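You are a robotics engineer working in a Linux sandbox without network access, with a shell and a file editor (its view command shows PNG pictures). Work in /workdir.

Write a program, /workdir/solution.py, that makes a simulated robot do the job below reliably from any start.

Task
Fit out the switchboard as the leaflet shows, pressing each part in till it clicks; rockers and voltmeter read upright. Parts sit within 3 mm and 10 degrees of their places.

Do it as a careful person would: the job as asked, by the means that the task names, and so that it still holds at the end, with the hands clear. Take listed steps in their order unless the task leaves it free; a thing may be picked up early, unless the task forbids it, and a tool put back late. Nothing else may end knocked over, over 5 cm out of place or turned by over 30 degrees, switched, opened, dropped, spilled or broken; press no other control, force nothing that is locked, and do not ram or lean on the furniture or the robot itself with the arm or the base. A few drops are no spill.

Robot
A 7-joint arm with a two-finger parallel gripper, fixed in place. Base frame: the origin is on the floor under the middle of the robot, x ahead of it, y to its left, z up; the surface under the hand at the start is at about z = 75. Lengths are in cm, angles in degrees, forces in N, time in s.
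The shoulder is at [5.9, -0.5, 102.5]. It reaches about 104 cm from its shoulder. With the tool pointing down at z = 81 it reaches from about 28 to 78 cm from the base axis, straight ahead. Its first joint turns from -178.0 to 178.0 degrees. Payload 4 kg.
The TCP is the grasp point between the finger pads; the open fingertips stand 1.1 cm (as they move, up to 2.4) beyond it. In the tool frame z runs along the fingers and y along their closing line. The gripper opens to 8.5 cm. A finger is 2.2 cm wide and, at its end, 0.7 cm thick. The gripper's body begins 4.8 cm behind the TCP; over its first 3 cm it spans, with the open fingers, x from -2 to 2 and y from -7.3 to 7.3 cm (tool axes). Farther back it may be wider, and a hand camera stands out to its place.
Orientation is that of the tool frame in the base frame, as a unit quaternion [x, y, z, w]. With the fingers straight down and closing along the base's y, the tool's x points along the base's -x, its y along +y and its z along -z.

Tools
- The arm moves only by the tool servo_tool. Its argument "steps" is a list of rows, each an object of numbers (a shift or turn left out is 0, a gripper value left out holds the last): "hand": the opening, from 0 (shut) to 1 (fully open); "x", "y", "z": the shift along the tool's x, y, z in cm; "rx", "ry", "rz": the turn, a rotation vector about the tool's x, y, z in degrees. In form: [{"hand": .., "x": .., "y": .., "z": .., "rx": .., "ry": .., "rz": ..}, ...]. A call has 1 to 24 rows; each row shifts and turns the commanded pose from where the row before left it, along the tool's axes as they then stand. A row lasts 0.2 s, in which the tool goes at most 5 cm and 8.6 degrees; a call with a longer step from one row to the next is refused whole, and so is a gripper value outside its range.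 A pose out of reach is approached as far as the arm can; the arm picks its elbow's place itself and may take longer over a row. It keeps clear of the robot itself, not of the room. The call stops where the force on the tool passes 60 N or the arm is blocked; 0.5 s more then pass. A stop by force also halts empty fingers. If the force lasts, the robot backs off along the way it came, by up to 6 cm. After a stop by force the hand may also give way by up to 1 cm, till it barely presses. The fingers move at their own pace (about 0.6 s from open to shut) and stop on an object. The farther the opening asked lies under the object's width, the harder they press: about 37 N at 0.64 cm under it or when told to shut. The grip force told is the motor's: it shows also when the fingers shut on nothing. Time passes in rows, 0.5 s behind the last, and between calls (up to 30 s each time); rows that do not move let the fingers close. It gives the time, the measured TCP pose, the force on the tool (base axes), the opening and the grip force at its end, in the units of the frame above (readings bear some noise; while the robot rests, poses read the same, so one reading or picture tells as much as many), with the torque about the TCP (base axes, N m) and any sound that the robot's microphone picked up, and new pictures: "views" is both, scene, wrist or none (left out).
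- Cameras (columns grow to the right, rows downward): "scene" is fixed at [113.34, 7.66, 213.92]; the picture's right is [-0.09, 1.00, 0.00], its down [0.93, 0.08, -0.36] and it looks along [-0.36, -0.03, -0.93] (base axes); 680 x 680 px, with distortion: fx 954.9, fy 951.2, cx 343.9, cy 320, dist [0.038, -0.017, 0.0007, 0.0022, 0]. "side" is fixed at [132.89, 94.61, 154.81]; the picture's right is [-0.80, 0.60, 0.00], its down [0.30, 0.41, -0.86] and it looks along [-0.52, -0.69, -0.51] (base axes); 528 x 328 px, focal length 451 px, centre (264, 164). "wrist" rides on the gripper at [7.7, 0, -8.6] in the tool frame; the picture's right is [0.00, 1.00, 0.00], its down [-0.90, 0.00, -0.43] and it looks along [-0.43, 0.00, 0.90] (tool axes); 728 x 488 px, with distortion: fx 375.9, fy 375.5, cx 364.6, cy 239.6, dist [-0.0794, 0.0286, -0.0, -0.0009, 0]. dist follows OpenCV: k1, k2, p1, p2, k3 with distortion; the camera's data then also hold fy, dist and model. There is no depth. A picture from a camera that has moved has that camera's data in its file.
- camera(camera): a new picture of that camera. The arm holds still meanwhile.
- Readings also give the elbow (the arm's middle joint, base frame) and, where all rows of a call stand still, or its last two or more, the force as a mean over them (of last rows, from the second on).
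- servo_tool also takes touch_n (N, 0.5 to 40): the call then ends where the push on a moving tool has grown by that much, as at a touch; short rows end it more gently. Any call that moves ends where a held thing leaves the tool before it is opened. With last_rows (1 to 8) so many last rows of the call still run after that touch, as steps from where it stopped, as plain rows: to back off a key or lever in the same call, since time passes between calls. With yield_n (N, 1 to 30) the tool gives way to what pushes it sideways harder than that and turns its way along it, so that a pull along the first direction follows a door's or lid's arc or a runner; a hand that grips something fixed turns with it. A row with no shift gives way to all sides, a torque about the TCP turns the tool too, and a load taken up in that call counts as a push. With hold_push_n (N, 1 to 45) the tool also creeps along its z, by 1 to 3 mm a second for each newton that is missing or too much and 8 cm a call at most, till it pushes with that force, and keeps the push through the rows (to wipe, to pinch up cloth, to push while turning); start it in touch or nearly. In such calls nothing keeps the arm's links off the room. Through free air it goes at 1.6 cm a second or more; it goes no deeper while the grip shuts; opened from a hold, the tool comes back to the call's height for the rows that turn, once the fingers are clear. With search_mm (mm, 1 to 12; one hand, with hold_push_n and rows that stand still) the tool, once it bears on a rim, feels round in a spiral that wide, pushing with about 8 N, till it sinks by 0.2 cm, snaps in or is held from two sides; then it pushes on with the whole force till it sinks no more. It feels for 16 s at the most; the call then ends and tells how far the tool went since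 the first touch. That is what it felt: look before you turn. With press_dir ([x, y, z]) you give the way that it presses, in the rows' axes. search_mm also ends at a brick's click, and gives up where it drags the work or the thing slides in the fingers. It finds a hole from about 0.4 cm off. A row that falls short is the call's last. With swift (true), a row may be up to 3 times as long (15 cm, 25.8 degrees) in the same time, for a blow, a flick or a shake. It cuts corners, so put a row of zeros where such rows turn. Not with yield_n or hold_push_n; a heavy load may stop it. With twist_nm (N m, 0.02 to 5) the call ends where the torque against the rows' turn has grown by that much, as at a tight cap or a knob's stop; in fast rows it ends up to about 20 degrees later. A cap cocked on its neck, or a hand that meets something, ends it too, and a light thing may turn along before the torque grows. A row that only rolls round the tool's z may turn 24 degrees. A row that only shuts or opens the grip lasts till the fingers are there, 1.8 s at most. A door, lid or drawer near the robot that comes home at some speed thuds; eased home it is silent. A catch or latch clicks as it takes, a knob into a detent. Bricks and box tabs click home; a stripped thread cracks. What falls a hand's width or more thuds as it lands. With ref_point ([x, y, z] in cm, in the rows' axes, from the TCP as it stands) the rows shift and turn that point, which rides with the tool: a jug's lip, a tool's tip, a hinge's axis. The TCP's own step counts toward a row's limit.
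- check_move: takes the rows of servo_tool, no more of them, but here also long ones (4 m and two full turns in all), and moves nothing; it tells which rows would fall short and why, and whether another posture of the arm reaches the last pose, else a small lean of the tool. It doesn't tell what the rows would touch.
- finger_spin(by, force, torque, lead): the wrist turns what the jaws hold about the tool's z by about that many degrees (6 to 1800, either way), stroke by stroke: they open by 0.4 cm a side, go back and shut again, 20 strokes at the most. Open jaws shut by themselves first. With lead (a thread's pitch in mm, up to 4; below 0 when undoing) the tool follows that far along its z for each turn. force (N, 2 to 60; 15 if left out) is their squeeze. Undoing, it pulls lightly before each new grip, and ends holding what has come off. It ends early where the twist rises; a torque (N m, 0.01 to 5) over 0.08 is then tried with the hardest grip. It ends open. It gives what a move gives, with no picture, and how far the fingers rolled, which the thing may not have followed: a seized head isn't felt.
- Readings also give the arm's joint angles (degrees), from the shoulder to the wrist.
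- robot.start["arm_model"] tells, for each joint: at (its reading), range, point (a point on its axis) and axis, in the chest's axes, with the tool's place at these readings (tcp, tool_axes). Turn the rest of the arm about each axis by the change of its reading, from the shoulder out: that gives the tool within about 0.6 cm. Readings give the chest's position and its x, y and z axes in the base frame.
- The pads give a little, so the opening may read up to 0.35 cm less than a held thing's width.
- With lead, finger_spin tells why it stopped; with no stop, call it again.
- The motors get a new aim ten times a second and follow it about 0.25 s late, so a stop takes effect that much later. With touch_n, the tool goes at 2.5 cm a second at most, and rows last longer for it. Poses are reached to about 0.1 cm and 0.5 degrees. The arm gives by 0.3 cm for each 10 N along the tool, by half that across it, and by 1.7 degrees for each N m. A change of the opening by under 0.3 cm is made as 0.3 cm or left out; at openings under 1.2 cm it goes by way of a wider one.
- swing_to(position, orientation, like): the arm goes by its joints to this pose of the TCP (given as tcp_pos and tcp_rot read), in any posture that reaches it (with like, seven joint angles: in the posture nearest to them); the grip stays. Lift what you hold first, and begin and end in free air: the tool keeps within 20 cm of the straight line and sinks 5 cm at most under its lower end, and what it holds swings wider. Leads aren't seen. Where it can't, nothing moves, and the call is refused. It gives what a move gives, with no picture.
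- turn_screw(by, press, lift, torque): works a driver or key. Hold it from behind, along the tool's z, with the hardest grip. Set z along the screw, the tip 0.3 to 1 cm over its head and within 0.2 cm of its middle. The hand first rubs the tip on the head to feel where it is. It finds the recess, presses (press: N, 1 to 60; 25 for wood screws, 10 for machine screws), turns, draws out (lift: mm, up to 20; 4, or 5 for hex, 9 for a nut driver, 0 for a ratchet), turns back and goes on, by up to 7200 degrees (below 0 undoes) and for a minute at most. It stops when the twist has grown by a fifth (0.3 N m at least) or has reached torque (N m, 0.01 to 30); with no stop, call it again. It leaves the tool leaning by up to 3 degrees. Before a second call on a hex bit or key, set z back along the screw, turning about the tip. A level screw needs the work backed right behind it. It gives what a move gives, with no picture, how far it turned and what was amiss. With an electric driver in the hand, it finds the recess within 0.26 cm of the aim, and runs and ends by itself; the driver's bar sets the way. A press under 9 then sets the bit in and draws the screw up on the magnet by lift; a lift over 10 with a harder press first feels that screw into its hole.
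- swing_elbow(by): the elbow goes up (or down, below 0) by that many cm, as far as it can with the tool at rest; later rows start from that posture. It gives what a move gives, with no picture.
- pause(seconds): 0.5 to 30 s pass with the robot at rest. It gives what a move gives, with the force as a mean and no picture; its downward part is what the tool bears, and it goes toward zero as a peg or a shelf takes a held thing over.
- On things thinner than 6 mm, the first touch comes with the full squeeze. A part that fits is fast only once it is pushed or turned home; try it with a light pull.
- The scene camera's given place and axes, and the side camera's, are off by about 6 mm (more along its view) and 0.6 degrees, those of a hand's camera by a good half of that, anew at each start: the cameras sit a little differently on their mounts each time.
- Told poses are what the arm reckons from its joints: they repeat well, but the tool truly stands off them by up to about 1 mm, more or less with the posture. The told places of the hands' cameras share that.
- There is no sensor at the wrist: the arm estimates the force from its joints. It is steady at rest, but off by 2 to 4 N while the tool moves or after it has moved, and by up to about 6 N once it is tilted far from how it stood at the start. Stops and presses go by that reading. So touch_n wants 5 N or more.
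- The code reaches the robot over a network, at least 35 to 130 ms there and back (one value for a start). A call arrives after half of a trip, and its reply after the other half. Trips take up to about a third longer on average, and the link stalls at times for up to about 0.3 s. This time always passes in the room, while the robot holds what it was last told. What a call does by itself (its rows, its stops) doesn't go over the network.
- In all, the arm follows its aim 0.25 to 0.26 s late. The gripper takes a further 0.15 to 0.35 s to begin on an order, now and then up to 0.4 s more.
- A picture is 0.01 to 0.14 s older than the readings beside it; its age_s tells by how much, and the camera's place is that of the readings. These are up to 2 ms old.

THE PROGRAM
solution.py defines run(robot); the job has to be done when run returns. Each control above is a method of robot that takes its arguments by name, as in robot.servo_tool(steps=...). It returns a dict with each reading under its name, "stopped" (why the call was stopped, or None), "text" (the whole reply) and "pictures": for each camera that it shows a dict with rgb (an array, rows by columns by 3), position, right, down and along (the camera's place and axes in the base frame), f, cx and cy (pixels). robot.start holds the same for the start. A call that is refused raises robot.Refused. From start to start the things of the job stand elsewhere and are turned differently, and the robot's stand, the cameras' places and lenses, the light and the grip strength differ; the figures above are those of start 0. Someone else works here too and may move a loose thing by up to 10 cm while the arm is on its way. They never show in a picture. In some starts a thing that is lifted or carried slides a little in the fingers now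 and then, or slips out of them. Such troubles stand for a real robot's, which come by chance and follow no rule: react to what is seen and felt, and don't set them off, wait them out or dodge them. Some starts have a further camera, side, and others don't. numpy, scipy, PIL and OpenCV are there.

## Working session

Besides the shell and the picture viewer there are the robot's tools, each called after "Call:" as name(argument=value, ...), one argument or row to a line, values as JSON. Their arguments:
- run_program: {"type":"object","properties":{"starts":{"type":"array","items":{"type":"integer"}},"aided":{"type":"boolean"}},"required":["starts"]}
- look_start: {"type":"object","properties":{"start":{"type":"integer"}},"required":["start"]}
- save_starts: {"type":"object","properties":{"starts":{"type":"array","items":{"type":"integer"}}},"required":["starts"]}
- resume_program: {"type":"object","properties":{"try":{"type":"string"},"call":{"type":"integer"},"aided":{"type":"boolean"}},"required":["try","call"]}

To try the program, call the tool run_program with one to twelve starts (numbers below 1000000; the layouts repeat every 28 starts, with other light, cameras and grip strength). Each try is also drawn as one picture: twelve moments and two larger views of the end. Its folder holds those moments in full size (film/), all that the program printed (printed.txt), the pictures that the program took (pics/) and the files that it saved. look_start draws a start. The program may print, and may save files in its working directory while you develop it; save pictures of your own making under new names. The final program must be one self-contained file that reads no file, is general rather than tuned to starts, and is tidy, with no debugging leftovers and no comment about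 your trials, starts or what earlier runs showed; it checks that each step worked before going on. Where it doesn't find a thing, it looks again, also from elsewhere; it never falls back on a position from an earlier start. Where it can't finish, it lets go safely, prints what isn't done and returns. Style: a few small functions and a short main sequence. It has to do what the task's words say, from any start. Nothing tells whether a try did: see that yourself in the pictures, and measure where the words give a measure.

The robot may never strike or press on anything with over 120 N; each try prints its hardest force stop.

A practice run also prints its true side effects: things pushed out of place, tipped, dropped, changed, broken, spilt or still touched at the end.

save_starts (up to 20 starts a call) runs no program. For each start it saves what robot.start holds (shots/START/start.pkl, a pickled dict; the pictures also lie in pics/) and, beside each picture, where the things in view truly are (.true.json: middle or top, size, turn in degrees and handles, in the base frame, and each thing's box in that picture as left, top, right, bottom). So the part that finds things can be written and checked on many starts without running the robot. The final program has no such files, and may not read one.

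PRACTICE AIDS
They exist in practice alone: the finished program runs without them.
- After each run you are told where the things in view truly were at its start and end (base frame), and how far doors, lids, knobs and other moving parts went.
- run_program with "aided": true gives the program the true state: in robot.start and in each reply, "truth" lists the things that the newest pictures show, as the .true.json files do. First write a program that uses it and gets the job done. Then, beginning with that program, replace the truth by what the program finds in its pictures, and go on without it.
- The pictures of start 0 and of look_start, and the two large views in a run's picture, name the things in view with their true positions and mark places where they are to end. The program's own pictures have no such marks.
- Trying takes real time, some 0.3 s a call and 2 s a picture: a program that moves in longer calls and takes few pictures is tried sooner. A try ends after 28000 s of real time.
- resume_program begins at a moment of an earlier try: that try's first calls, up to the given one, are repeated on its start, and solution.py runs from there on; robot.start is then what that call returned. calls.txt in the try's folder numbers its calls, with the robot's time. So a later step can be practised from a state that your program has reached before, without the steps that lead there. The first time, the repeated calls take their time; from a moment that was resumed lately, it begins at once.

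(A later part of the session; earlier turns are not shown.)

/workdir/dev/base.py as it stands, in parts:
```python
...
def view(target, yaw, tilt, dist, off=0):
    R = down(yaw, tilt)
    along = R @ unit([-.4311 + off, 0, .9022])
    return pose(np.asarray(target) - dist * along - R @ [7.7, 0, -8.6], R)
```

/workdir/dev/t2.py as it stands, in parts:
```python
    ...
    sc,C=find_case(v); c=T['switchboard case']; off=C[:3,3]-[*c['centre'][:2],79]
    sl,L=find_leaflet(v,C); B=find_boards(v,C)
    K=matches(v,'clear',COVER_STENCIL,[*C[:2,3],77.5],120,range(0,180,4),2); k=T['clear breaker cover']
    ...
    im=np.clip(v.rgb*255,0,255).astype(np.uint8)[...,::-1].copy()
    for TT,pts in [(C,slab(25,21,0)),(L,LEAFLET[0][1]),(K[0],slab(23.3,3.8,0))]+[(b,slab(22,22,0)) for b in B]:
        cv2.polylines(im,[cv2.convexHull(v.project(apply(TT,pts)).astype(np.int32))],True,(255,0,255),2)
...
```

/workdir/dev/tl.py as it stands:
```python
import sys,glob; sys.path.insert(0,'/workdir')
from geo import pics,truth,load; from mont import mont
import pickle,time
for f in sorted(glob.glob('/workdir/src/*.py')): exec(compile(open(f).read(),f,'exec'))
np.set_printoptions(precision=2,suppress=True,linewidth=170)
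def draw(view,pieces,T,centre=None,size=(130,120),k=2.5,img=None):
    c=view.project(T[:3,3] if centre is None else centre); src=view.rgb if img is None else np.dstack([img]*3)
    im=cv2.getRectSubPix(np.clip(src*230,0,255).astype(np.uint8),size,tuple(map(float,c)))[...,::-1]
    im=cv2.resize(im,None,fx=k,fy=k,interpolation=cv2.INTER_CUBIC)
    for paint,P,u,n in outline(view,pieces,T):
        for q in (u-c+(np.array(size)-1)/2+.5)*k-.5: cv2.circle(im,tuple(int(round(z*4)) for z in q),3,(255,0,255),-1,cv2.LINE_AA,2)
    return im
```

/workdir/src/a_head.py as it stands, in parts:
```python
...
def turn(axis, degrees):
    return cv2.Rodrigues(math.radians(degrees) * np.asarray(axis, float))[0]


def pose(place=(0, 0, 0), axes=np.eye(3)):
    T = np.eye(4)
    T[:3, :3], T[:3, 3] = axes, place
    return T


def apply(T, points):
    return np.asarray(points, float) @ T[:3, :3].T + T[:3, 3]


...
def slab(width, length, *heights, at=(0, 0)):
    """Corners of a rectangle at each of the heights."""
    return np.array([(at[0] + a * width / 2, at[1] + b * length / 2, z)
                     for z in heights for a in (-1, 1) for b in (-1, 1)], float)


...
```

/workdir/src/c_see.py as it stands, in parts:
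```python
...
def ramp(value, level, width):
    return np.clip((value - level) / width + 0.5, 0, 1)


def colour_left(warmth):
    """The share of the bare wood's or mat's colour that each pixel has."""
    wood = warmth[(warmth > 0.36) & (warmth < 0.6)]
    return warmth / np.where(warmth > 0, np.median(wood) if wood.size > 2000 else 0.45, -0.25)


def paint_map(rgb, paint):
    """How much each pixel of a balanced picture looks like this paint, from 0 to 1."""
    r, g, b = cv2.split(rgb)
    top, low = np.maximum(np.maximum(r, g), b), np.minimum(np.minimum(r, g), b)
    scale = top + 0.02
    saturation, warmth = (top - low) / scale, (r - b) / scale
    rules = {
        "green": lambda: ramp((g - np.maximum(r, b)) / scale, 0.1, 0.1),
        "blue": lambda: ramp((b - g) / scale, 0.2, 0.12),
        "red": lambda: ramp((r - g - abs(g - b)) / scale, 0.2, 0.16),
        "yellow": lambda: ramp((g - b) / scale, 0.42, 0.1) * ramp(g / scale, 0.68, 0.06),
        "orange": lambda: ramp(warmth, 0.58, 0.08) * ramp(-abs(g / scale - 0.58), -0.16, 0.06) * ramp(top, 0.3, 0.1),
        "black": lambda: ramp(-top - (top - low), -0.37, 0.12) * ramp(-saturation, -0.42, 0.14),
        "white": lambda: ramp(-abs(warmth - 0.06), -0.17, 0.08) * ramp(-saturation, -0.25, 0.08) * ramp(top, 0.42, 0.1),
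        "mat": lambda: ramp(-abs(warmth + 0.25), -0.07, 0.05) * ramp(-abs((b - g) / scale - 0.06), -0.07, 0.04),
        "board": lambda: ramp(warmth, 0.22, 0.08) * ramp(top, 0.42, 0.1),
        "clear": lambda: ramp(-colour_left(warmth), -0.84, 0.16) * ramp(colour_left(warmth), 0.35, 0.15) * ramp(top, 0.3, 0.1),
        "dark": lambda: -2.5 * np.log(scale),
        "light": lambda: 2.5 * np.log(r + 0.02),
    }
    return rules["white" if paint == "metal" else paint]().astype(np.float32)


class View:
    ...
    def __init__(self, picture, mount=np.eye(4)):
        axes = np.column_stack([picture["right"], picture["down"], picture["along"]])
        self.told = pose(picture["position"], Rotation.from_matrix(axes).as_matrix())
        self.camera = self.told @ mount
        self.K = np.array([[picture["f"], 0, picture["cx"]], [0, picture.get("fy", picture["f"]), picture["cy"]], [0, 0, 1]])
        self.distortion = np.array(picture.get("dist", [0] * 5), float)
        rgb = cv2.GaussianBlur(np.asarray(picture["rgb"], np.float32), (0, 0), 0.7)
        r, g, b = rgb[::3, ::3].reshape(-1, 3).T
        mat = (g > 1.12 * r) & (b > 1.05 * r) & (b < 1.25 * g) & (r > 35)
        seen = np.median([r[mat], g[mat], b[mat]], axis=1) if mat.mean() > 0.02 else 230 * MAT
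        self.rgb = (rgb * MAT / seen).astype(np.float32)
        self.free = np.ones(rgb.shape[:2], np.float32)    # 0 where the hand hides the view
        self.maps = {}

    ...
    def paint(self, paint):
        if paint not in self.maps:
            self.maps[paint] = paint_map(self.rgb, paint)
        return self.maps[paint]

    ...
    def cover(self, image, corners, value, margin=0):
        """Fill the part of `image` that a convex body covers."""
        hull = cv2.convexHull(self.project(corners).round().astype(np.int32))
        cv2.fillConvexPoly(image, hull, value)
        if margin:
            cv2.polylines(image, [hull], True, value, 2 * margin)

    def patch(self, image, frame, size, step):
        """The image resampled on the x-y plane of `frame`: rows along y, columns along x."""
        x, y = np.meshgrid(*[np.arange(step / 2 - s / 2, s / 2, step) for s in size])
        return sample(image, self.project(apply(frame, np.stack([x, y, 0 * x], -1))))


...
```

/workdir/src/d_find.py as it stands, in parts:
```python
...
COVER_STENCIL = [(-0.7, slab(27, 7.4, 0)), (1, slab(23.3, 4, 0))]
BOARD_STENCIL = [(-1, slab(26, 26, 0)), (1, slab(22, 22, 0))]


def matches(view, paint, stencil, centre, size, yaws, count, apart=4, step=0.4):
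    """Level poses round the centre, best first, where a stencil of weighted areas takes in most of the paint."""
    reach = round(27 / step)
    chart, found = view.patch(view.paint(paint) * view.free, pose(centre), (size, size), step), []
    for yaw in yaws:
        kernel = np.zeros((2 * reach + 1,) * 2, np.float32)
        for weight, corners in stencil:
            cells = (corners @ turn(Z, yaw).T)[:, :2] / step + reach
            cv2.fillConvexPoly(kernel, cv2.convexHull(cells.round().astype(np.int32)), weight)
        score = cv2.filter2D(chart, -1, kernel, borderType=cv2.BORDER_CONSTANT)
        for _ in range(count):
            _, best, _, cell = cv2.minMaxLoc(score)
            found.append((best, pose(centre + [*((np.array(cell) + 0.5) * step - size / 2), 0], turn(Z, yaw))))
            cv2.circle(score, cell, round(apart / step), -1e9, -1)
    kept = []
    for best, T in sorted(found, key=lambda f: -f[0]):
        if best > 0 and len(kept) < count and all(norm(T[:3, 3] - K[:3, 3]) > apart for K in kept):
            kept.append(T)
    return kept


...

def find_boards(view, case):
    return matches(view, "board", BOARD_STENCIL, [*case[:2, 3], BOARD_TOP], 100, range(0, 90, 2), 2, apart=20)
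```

View /workdir/v/b.png

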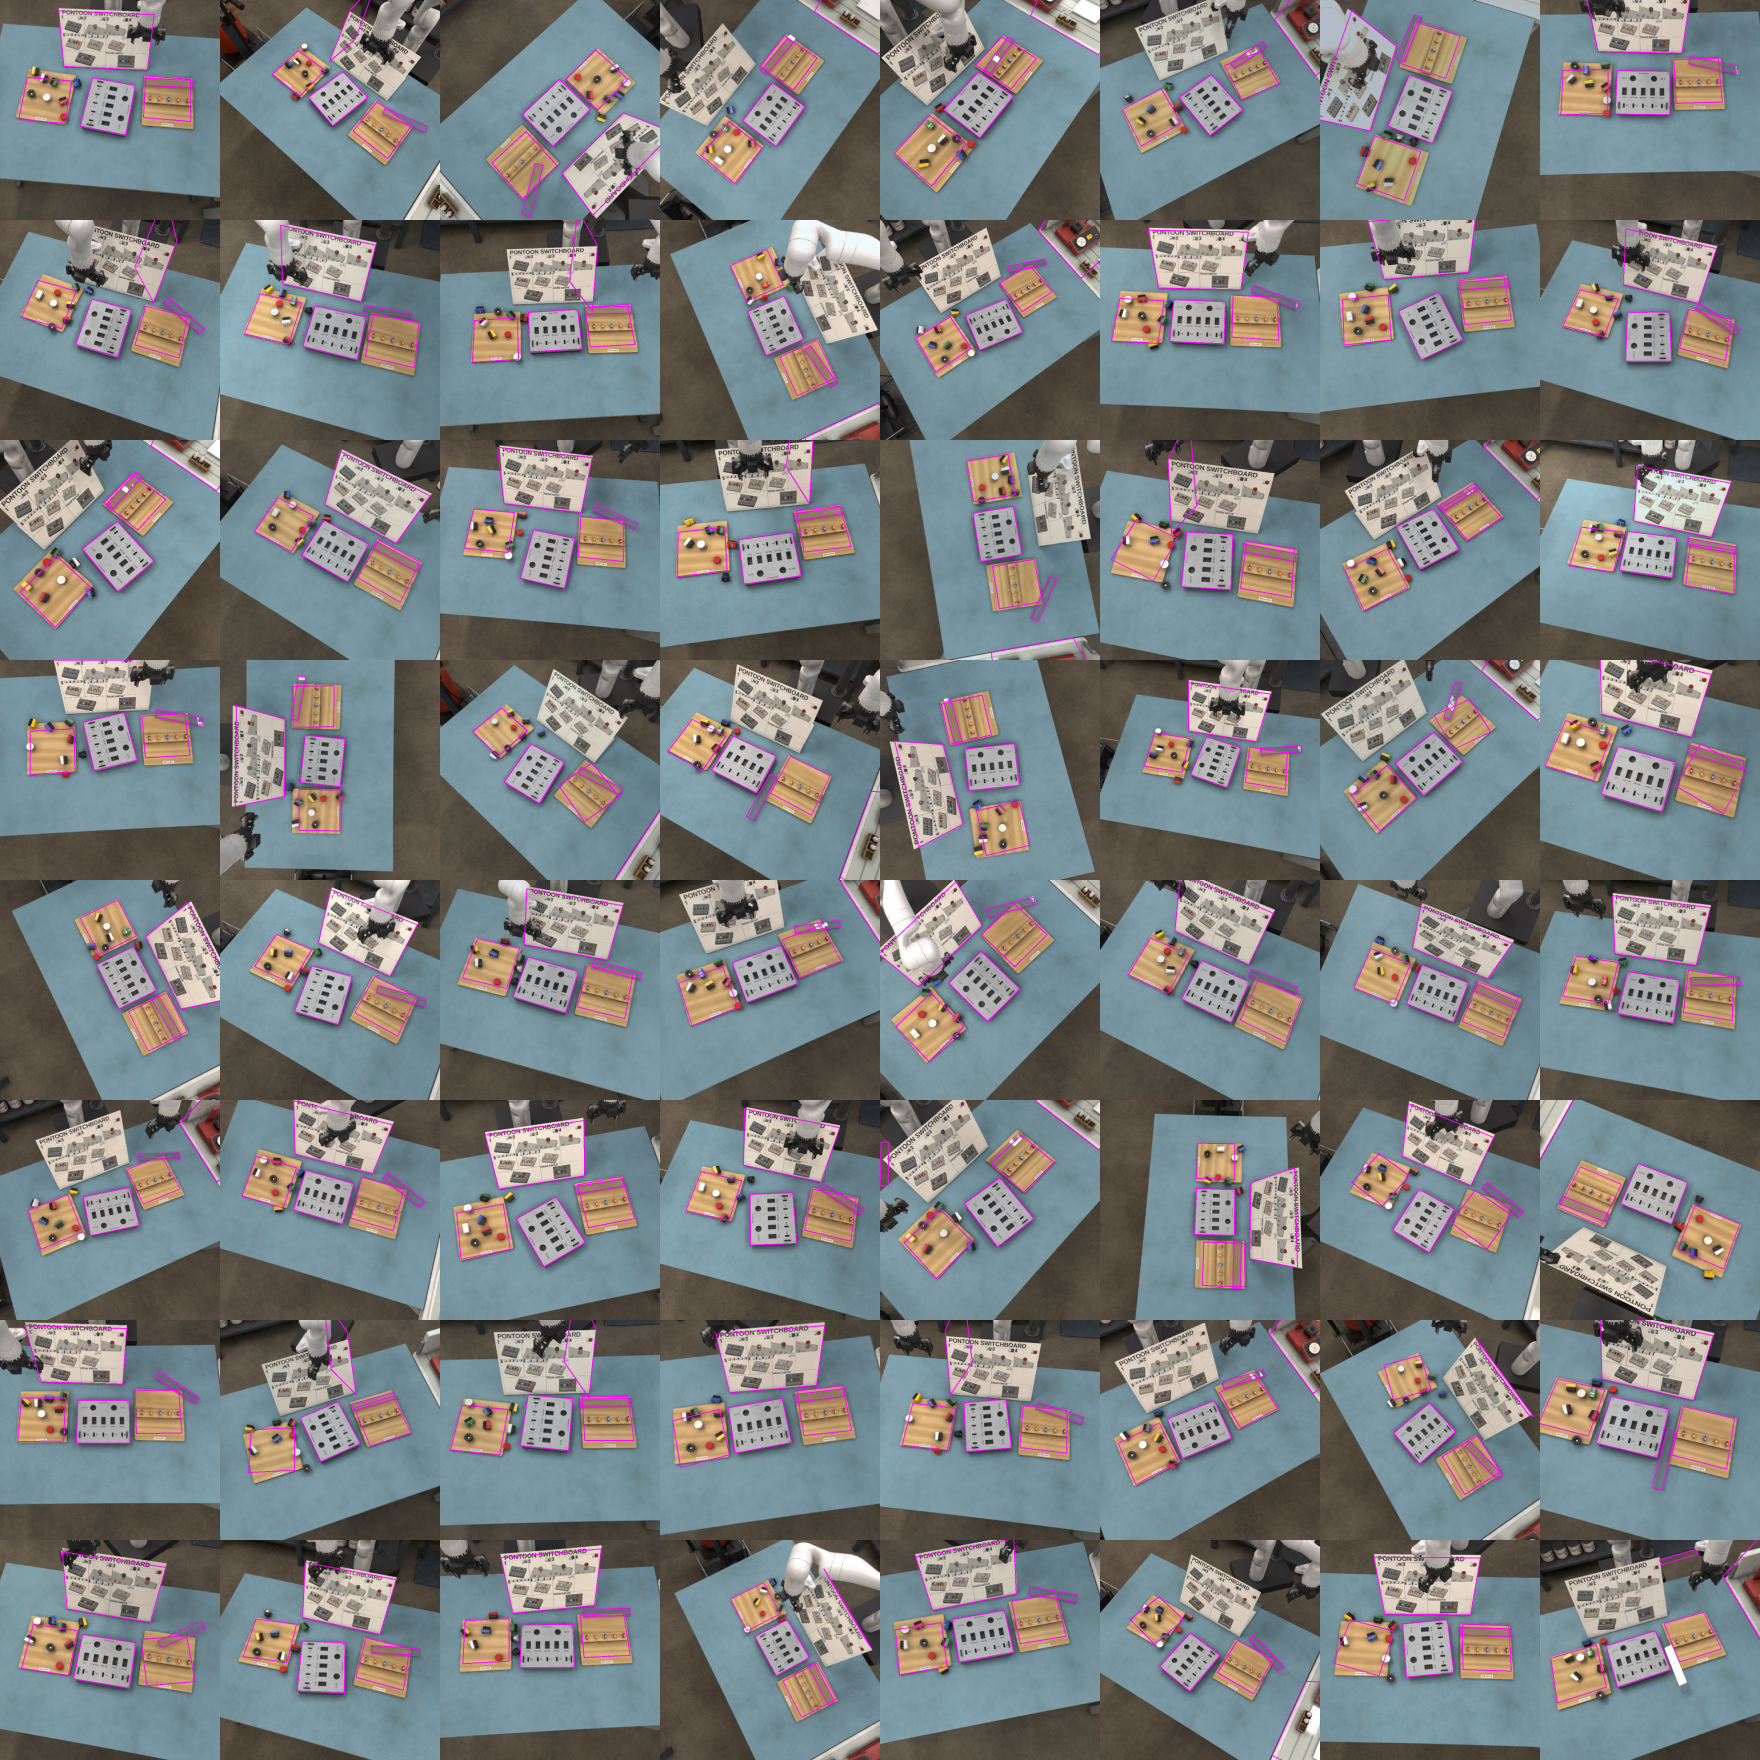

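```bash
cd /workdir && python - <<'E'
s=open('src/d_find.py').read()
s=s.replace("pose(centre + [*((np.array(cell) + 0.5) * step - size / 2), 0], turn(Z, yaw))","pose(np.r_[(np.array(cell) + 0.5) * step - size / 2, 0] + centre, turn(Z, yaw))")
s=s.replace('''BOARD_STENCIL = [(-1, slab(26, 26, 0)), (1, slab(22, 22, 0))]
''','')
s=s[:s.index('def find_boards')]+'''def find_boards(view, case, size=110, step=0.25):
    """The pose and size of the top of each wooden board."""
    frame = pose([*case[:2, 3], BOARD_TOP])
    wood = (view.patch(view.paint("wood"), frame, (size, size), step) > 0.5).astype(np.uint8)
    wood = cv2.morphologyEx(wood, cv2.MORPH_OPEN, np.ones((3, 3)))
    for contour in cv2.findContours(wood, cv2.RETR_EXTERNAL, cv2.CHAIN_APPROX_SIMPLE)[0]:
        if cv2.contourArea(contour) * step ** 2 > 150:
            middle, sides, yaw = cv2.minAreaRect(contour)
            yield frame @ pose([*((np.array(middle) + 0.5) * step - size / 2), 0], turn(Z, yaw)), np.array(sides) * step
'''
open('src/d_find.py','w').write(s)
s=open('src/c_see.py').read()
s=s.replace('''"board": lambda: ramp(warmth, 0.22, 0.08) * ramp(top, 0.42, 0.1),''','''"wood": lambda: ramp(-abs(warmth - 0.39), -0.19, 0.06) * ramp(g / scale, 0.66, 0.04) * ramp(top, 0.42, 0.1),''')
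s=s.replace('''"clear": lambda: ramp(-colour_left(warmth), -0.84, 0.16) * ramp(colour_left(warmth), 0.35, 0.15) * ramp(top, 0.3, 0.1),''','''"clear": lambda: np.maximum(ramp(-abs(colour_left(warmth) - 0.6), -0.24, 0.16) * ramp(top, 0.32, 0.1), glare),''')
s=s.replace('def paint_map(rgb, paint):','def paint_map(rgb, glare, paint):').replace('paint_map(self.rgb, paint)','paint_map(self.rgb, self.glare, paint)')
s=s.replace('''        self.free = np''','''        self.glare = ramp(rgb.min(2), 235, 20)
        self.free = np''')
open('src/c_see.py','w').write(s)
s=open('dev/t2.py').read()
s=s.replace("B=find_boards(v,C)","B=list(find_boards(v,C)); v.cover(v.free,apply(L,LEAFLET[0][1]),0,3); v.cover(v.free,apply(C,slab(25,21,0,-4)),0,1)").replace("[(b,slab(22,22,0)) for b in B]","[(b,slab(*z,0)) for b,z in B]")
s=s.replace("    if sl<","    if len(B)!=2 or any(z.max()>27 or z.min()<21 for b,z in B) or s<3: print(s,[z for b,z in B])\n    if sl<")
open('dev/t2.py','w').write(s)
E
python dev/t2.py
```

```text
0 [array([24., 26.]), array([24.11, 27.68])]
1 [array([24.  , 25.75]), array([24., 26.])]
2 [array([24.02, 25.88]), array([23.89, 25.82])]
6 0.91 [-0.55  0.35] 0 | leaf 0.64 (array([0.23, 9.41]), 0) | cover [-40.4  -5.5] 19 1.0
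8 0.74 [-0.13  0.02] 0 | leaf 0.3 (array([-3.53,  9.26]), -1) | cover [-0.2  0.9] -2 1.0
11 0.95 [0.54 0.18] 0 | leaf 0.28 (array([-5.16,  9.8 ]), 0) | cover [0.1 0.3] 0 1.0
15 [array([24., 26.]), array([28.  , 24.37])]
23 [array([23.86, 25.99]), array([22.5, 13.5]), array([23.86, 25.99])]
```

```bash
cd /workdir && df -h . | tail -1; du -sh runs/*; ls runs/006_start5/pics | head -8; ls runs/006_start5/pics | wc -l; cat runs/006_start5/pics/003_wrist.json 2>/dev/null | head -c 900; echo; sed -n 1,8p runs/006_start5/calls.txt | cut -c1-200; grep -v "^\[" runs/005_start4/printed.txt | grep -E "stopped in|heard" | cut -c1-330 | tail -14
```

```text
/dev/vda        252G  2.1G   80G   3% /
6.9M	runs/003_start0
71M	runs/004_start0
82M	runs/005_start4
35M	runs/006_start11
34M	runs/006_start13
35M	runs/006_start24
31M	runs/006_start27
36M	runs/006_start5
28M	runs/006_start6
000_scene.json
000_scene.png
000_side.json
000_side.png
000_wrist.json
000_wrist.png
004_scene.json
004_scene.png
64

1 1.0 s servo_tool
2 8.8 s swing_to
3 9.0 s camera
4 10.4 s servo_tool
5 10.6 s camera
6 12.6 s servo_tool
7 12.7 s camera
8 14.7 s servo_tool
t=70.8 p=[54.15, 2.51, 81.67] F=[1.6, 1.1, 0.1] gap=3.67 g=40.8 stopped in row 9: the force on the tool changed by as much as was asked; the commanded pose now lies on the row's line, as far along as the tool got
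t=81.5 p=[54.11, 2.46, 81.52] F=[0.6, 2.2, 0.8] gap=3.67 g=40.2 mean force: [1.1, 1.27, 6.83] | the tool went since the first touch: [-0.08, -0.03, -0.14] | heard: snap | stopped in row 5: it sank and bears again, or is held from two sides; the commanded pose is now the measured one
stopped stopped in row 6: the force on the tool changed by as much as was asked; the commanded pose now lies on the row's line, as far along as the tool got
t=99.5 p=[54.24, 2.44, 83.04] F=[1.4, 1.3, 2.5] gap=3.26 g=39.7 stopped in row 6: the force on the tool changed by as much as was asked; the commanded pose now lies on the row's line, as far along as the tool got
t=103.0 p=[54.17, 2.53, 82.88] F=[1.3, 1.0, -0.9] gap=3.26 g=39.7 mean force: [-0.76, 1.59, 9.2] | the tool went since the first touch: [-0.05, 0.08, -0.13] | heard: snap | stopped in row 5: it sank and bears again, or is held from two sides; the commanded pose is now the measured one
stopped stopped in row 5: the force on the tool changed by as much as was asked; the commanded pose now lies on the row's line, as far along as the tool got
t=120.1 p=[60.77, -11.21, 83.69] F=[1.5, 1.1, 0.3] gap=2.31 g=39.8 stopped in row 5: the force on the tool changed by as much as was asked; the commanded pose now lies on the row's line, as far along as the tool got
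t=127.0 p=[60.53, -11.33, 81.99] F=[1.9, 2.4, 1.1] gap=2.28 g=39.7 mean force: [0.57, 1.8, 7.42] | the tool went since the first touch: [-0.21, -0.12, -1.72] | heard: snap | stopped in row 5: it sank and bears again, or is held from two sides; the commanded pose is now the measured one
stopped stopped in row 7: the force on the tool changed by as much as was asked; the commanded pose now lies on the row's line, as far along as the tool got
t=144.1 p=[67.19, 6.43, 83.15] F=[1.9, 1.0, -0.7] gap=0.68 g=39.8 stopped in row 7: the force on the tool changed by as much as was asked; the commanded pose now lies on the row's line, as far along as the tool got
t=150.8 p=[67.43, 6.26, 82.31] F=[0.3, 0.9, 1.2] gap=0.68 g=39.1 mean force: [0.12, 1.66, 7.33] | the tool went since the first touch: [0.21, -0.18, -0.82] | heard: snap | stopped in row 5: it sank and bears again, or is held from two sides; the commanded pose is now the measured one
stopped stopped in row 5: the force on the tool changed by as much as was asked; the commanded pose now lies on the row's line, as far along as the tool got
t=168.7 p=[67.4, -2.53, 82.38] F=[2.7, -0.3, 0.3] gap=3.81 g=39.7 stopped in row 5: the force on the tool changed by as much as was asked; the commanded pose now lies on the row's line, as far along as the tool got
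t=176.2 p=[67.42, -2.57, 82.25] F=[2.0, -0.6, -2.2] gap=3.81 g=39.4 mean force: [0.48, -0.43, 7.91] | the tool went since the first touch: [0.0, -0.04, -0.11] | heard: snap | stopped in row 5: it sank and bears again, or is held from two sides; the commanded pose is now the measured one
```

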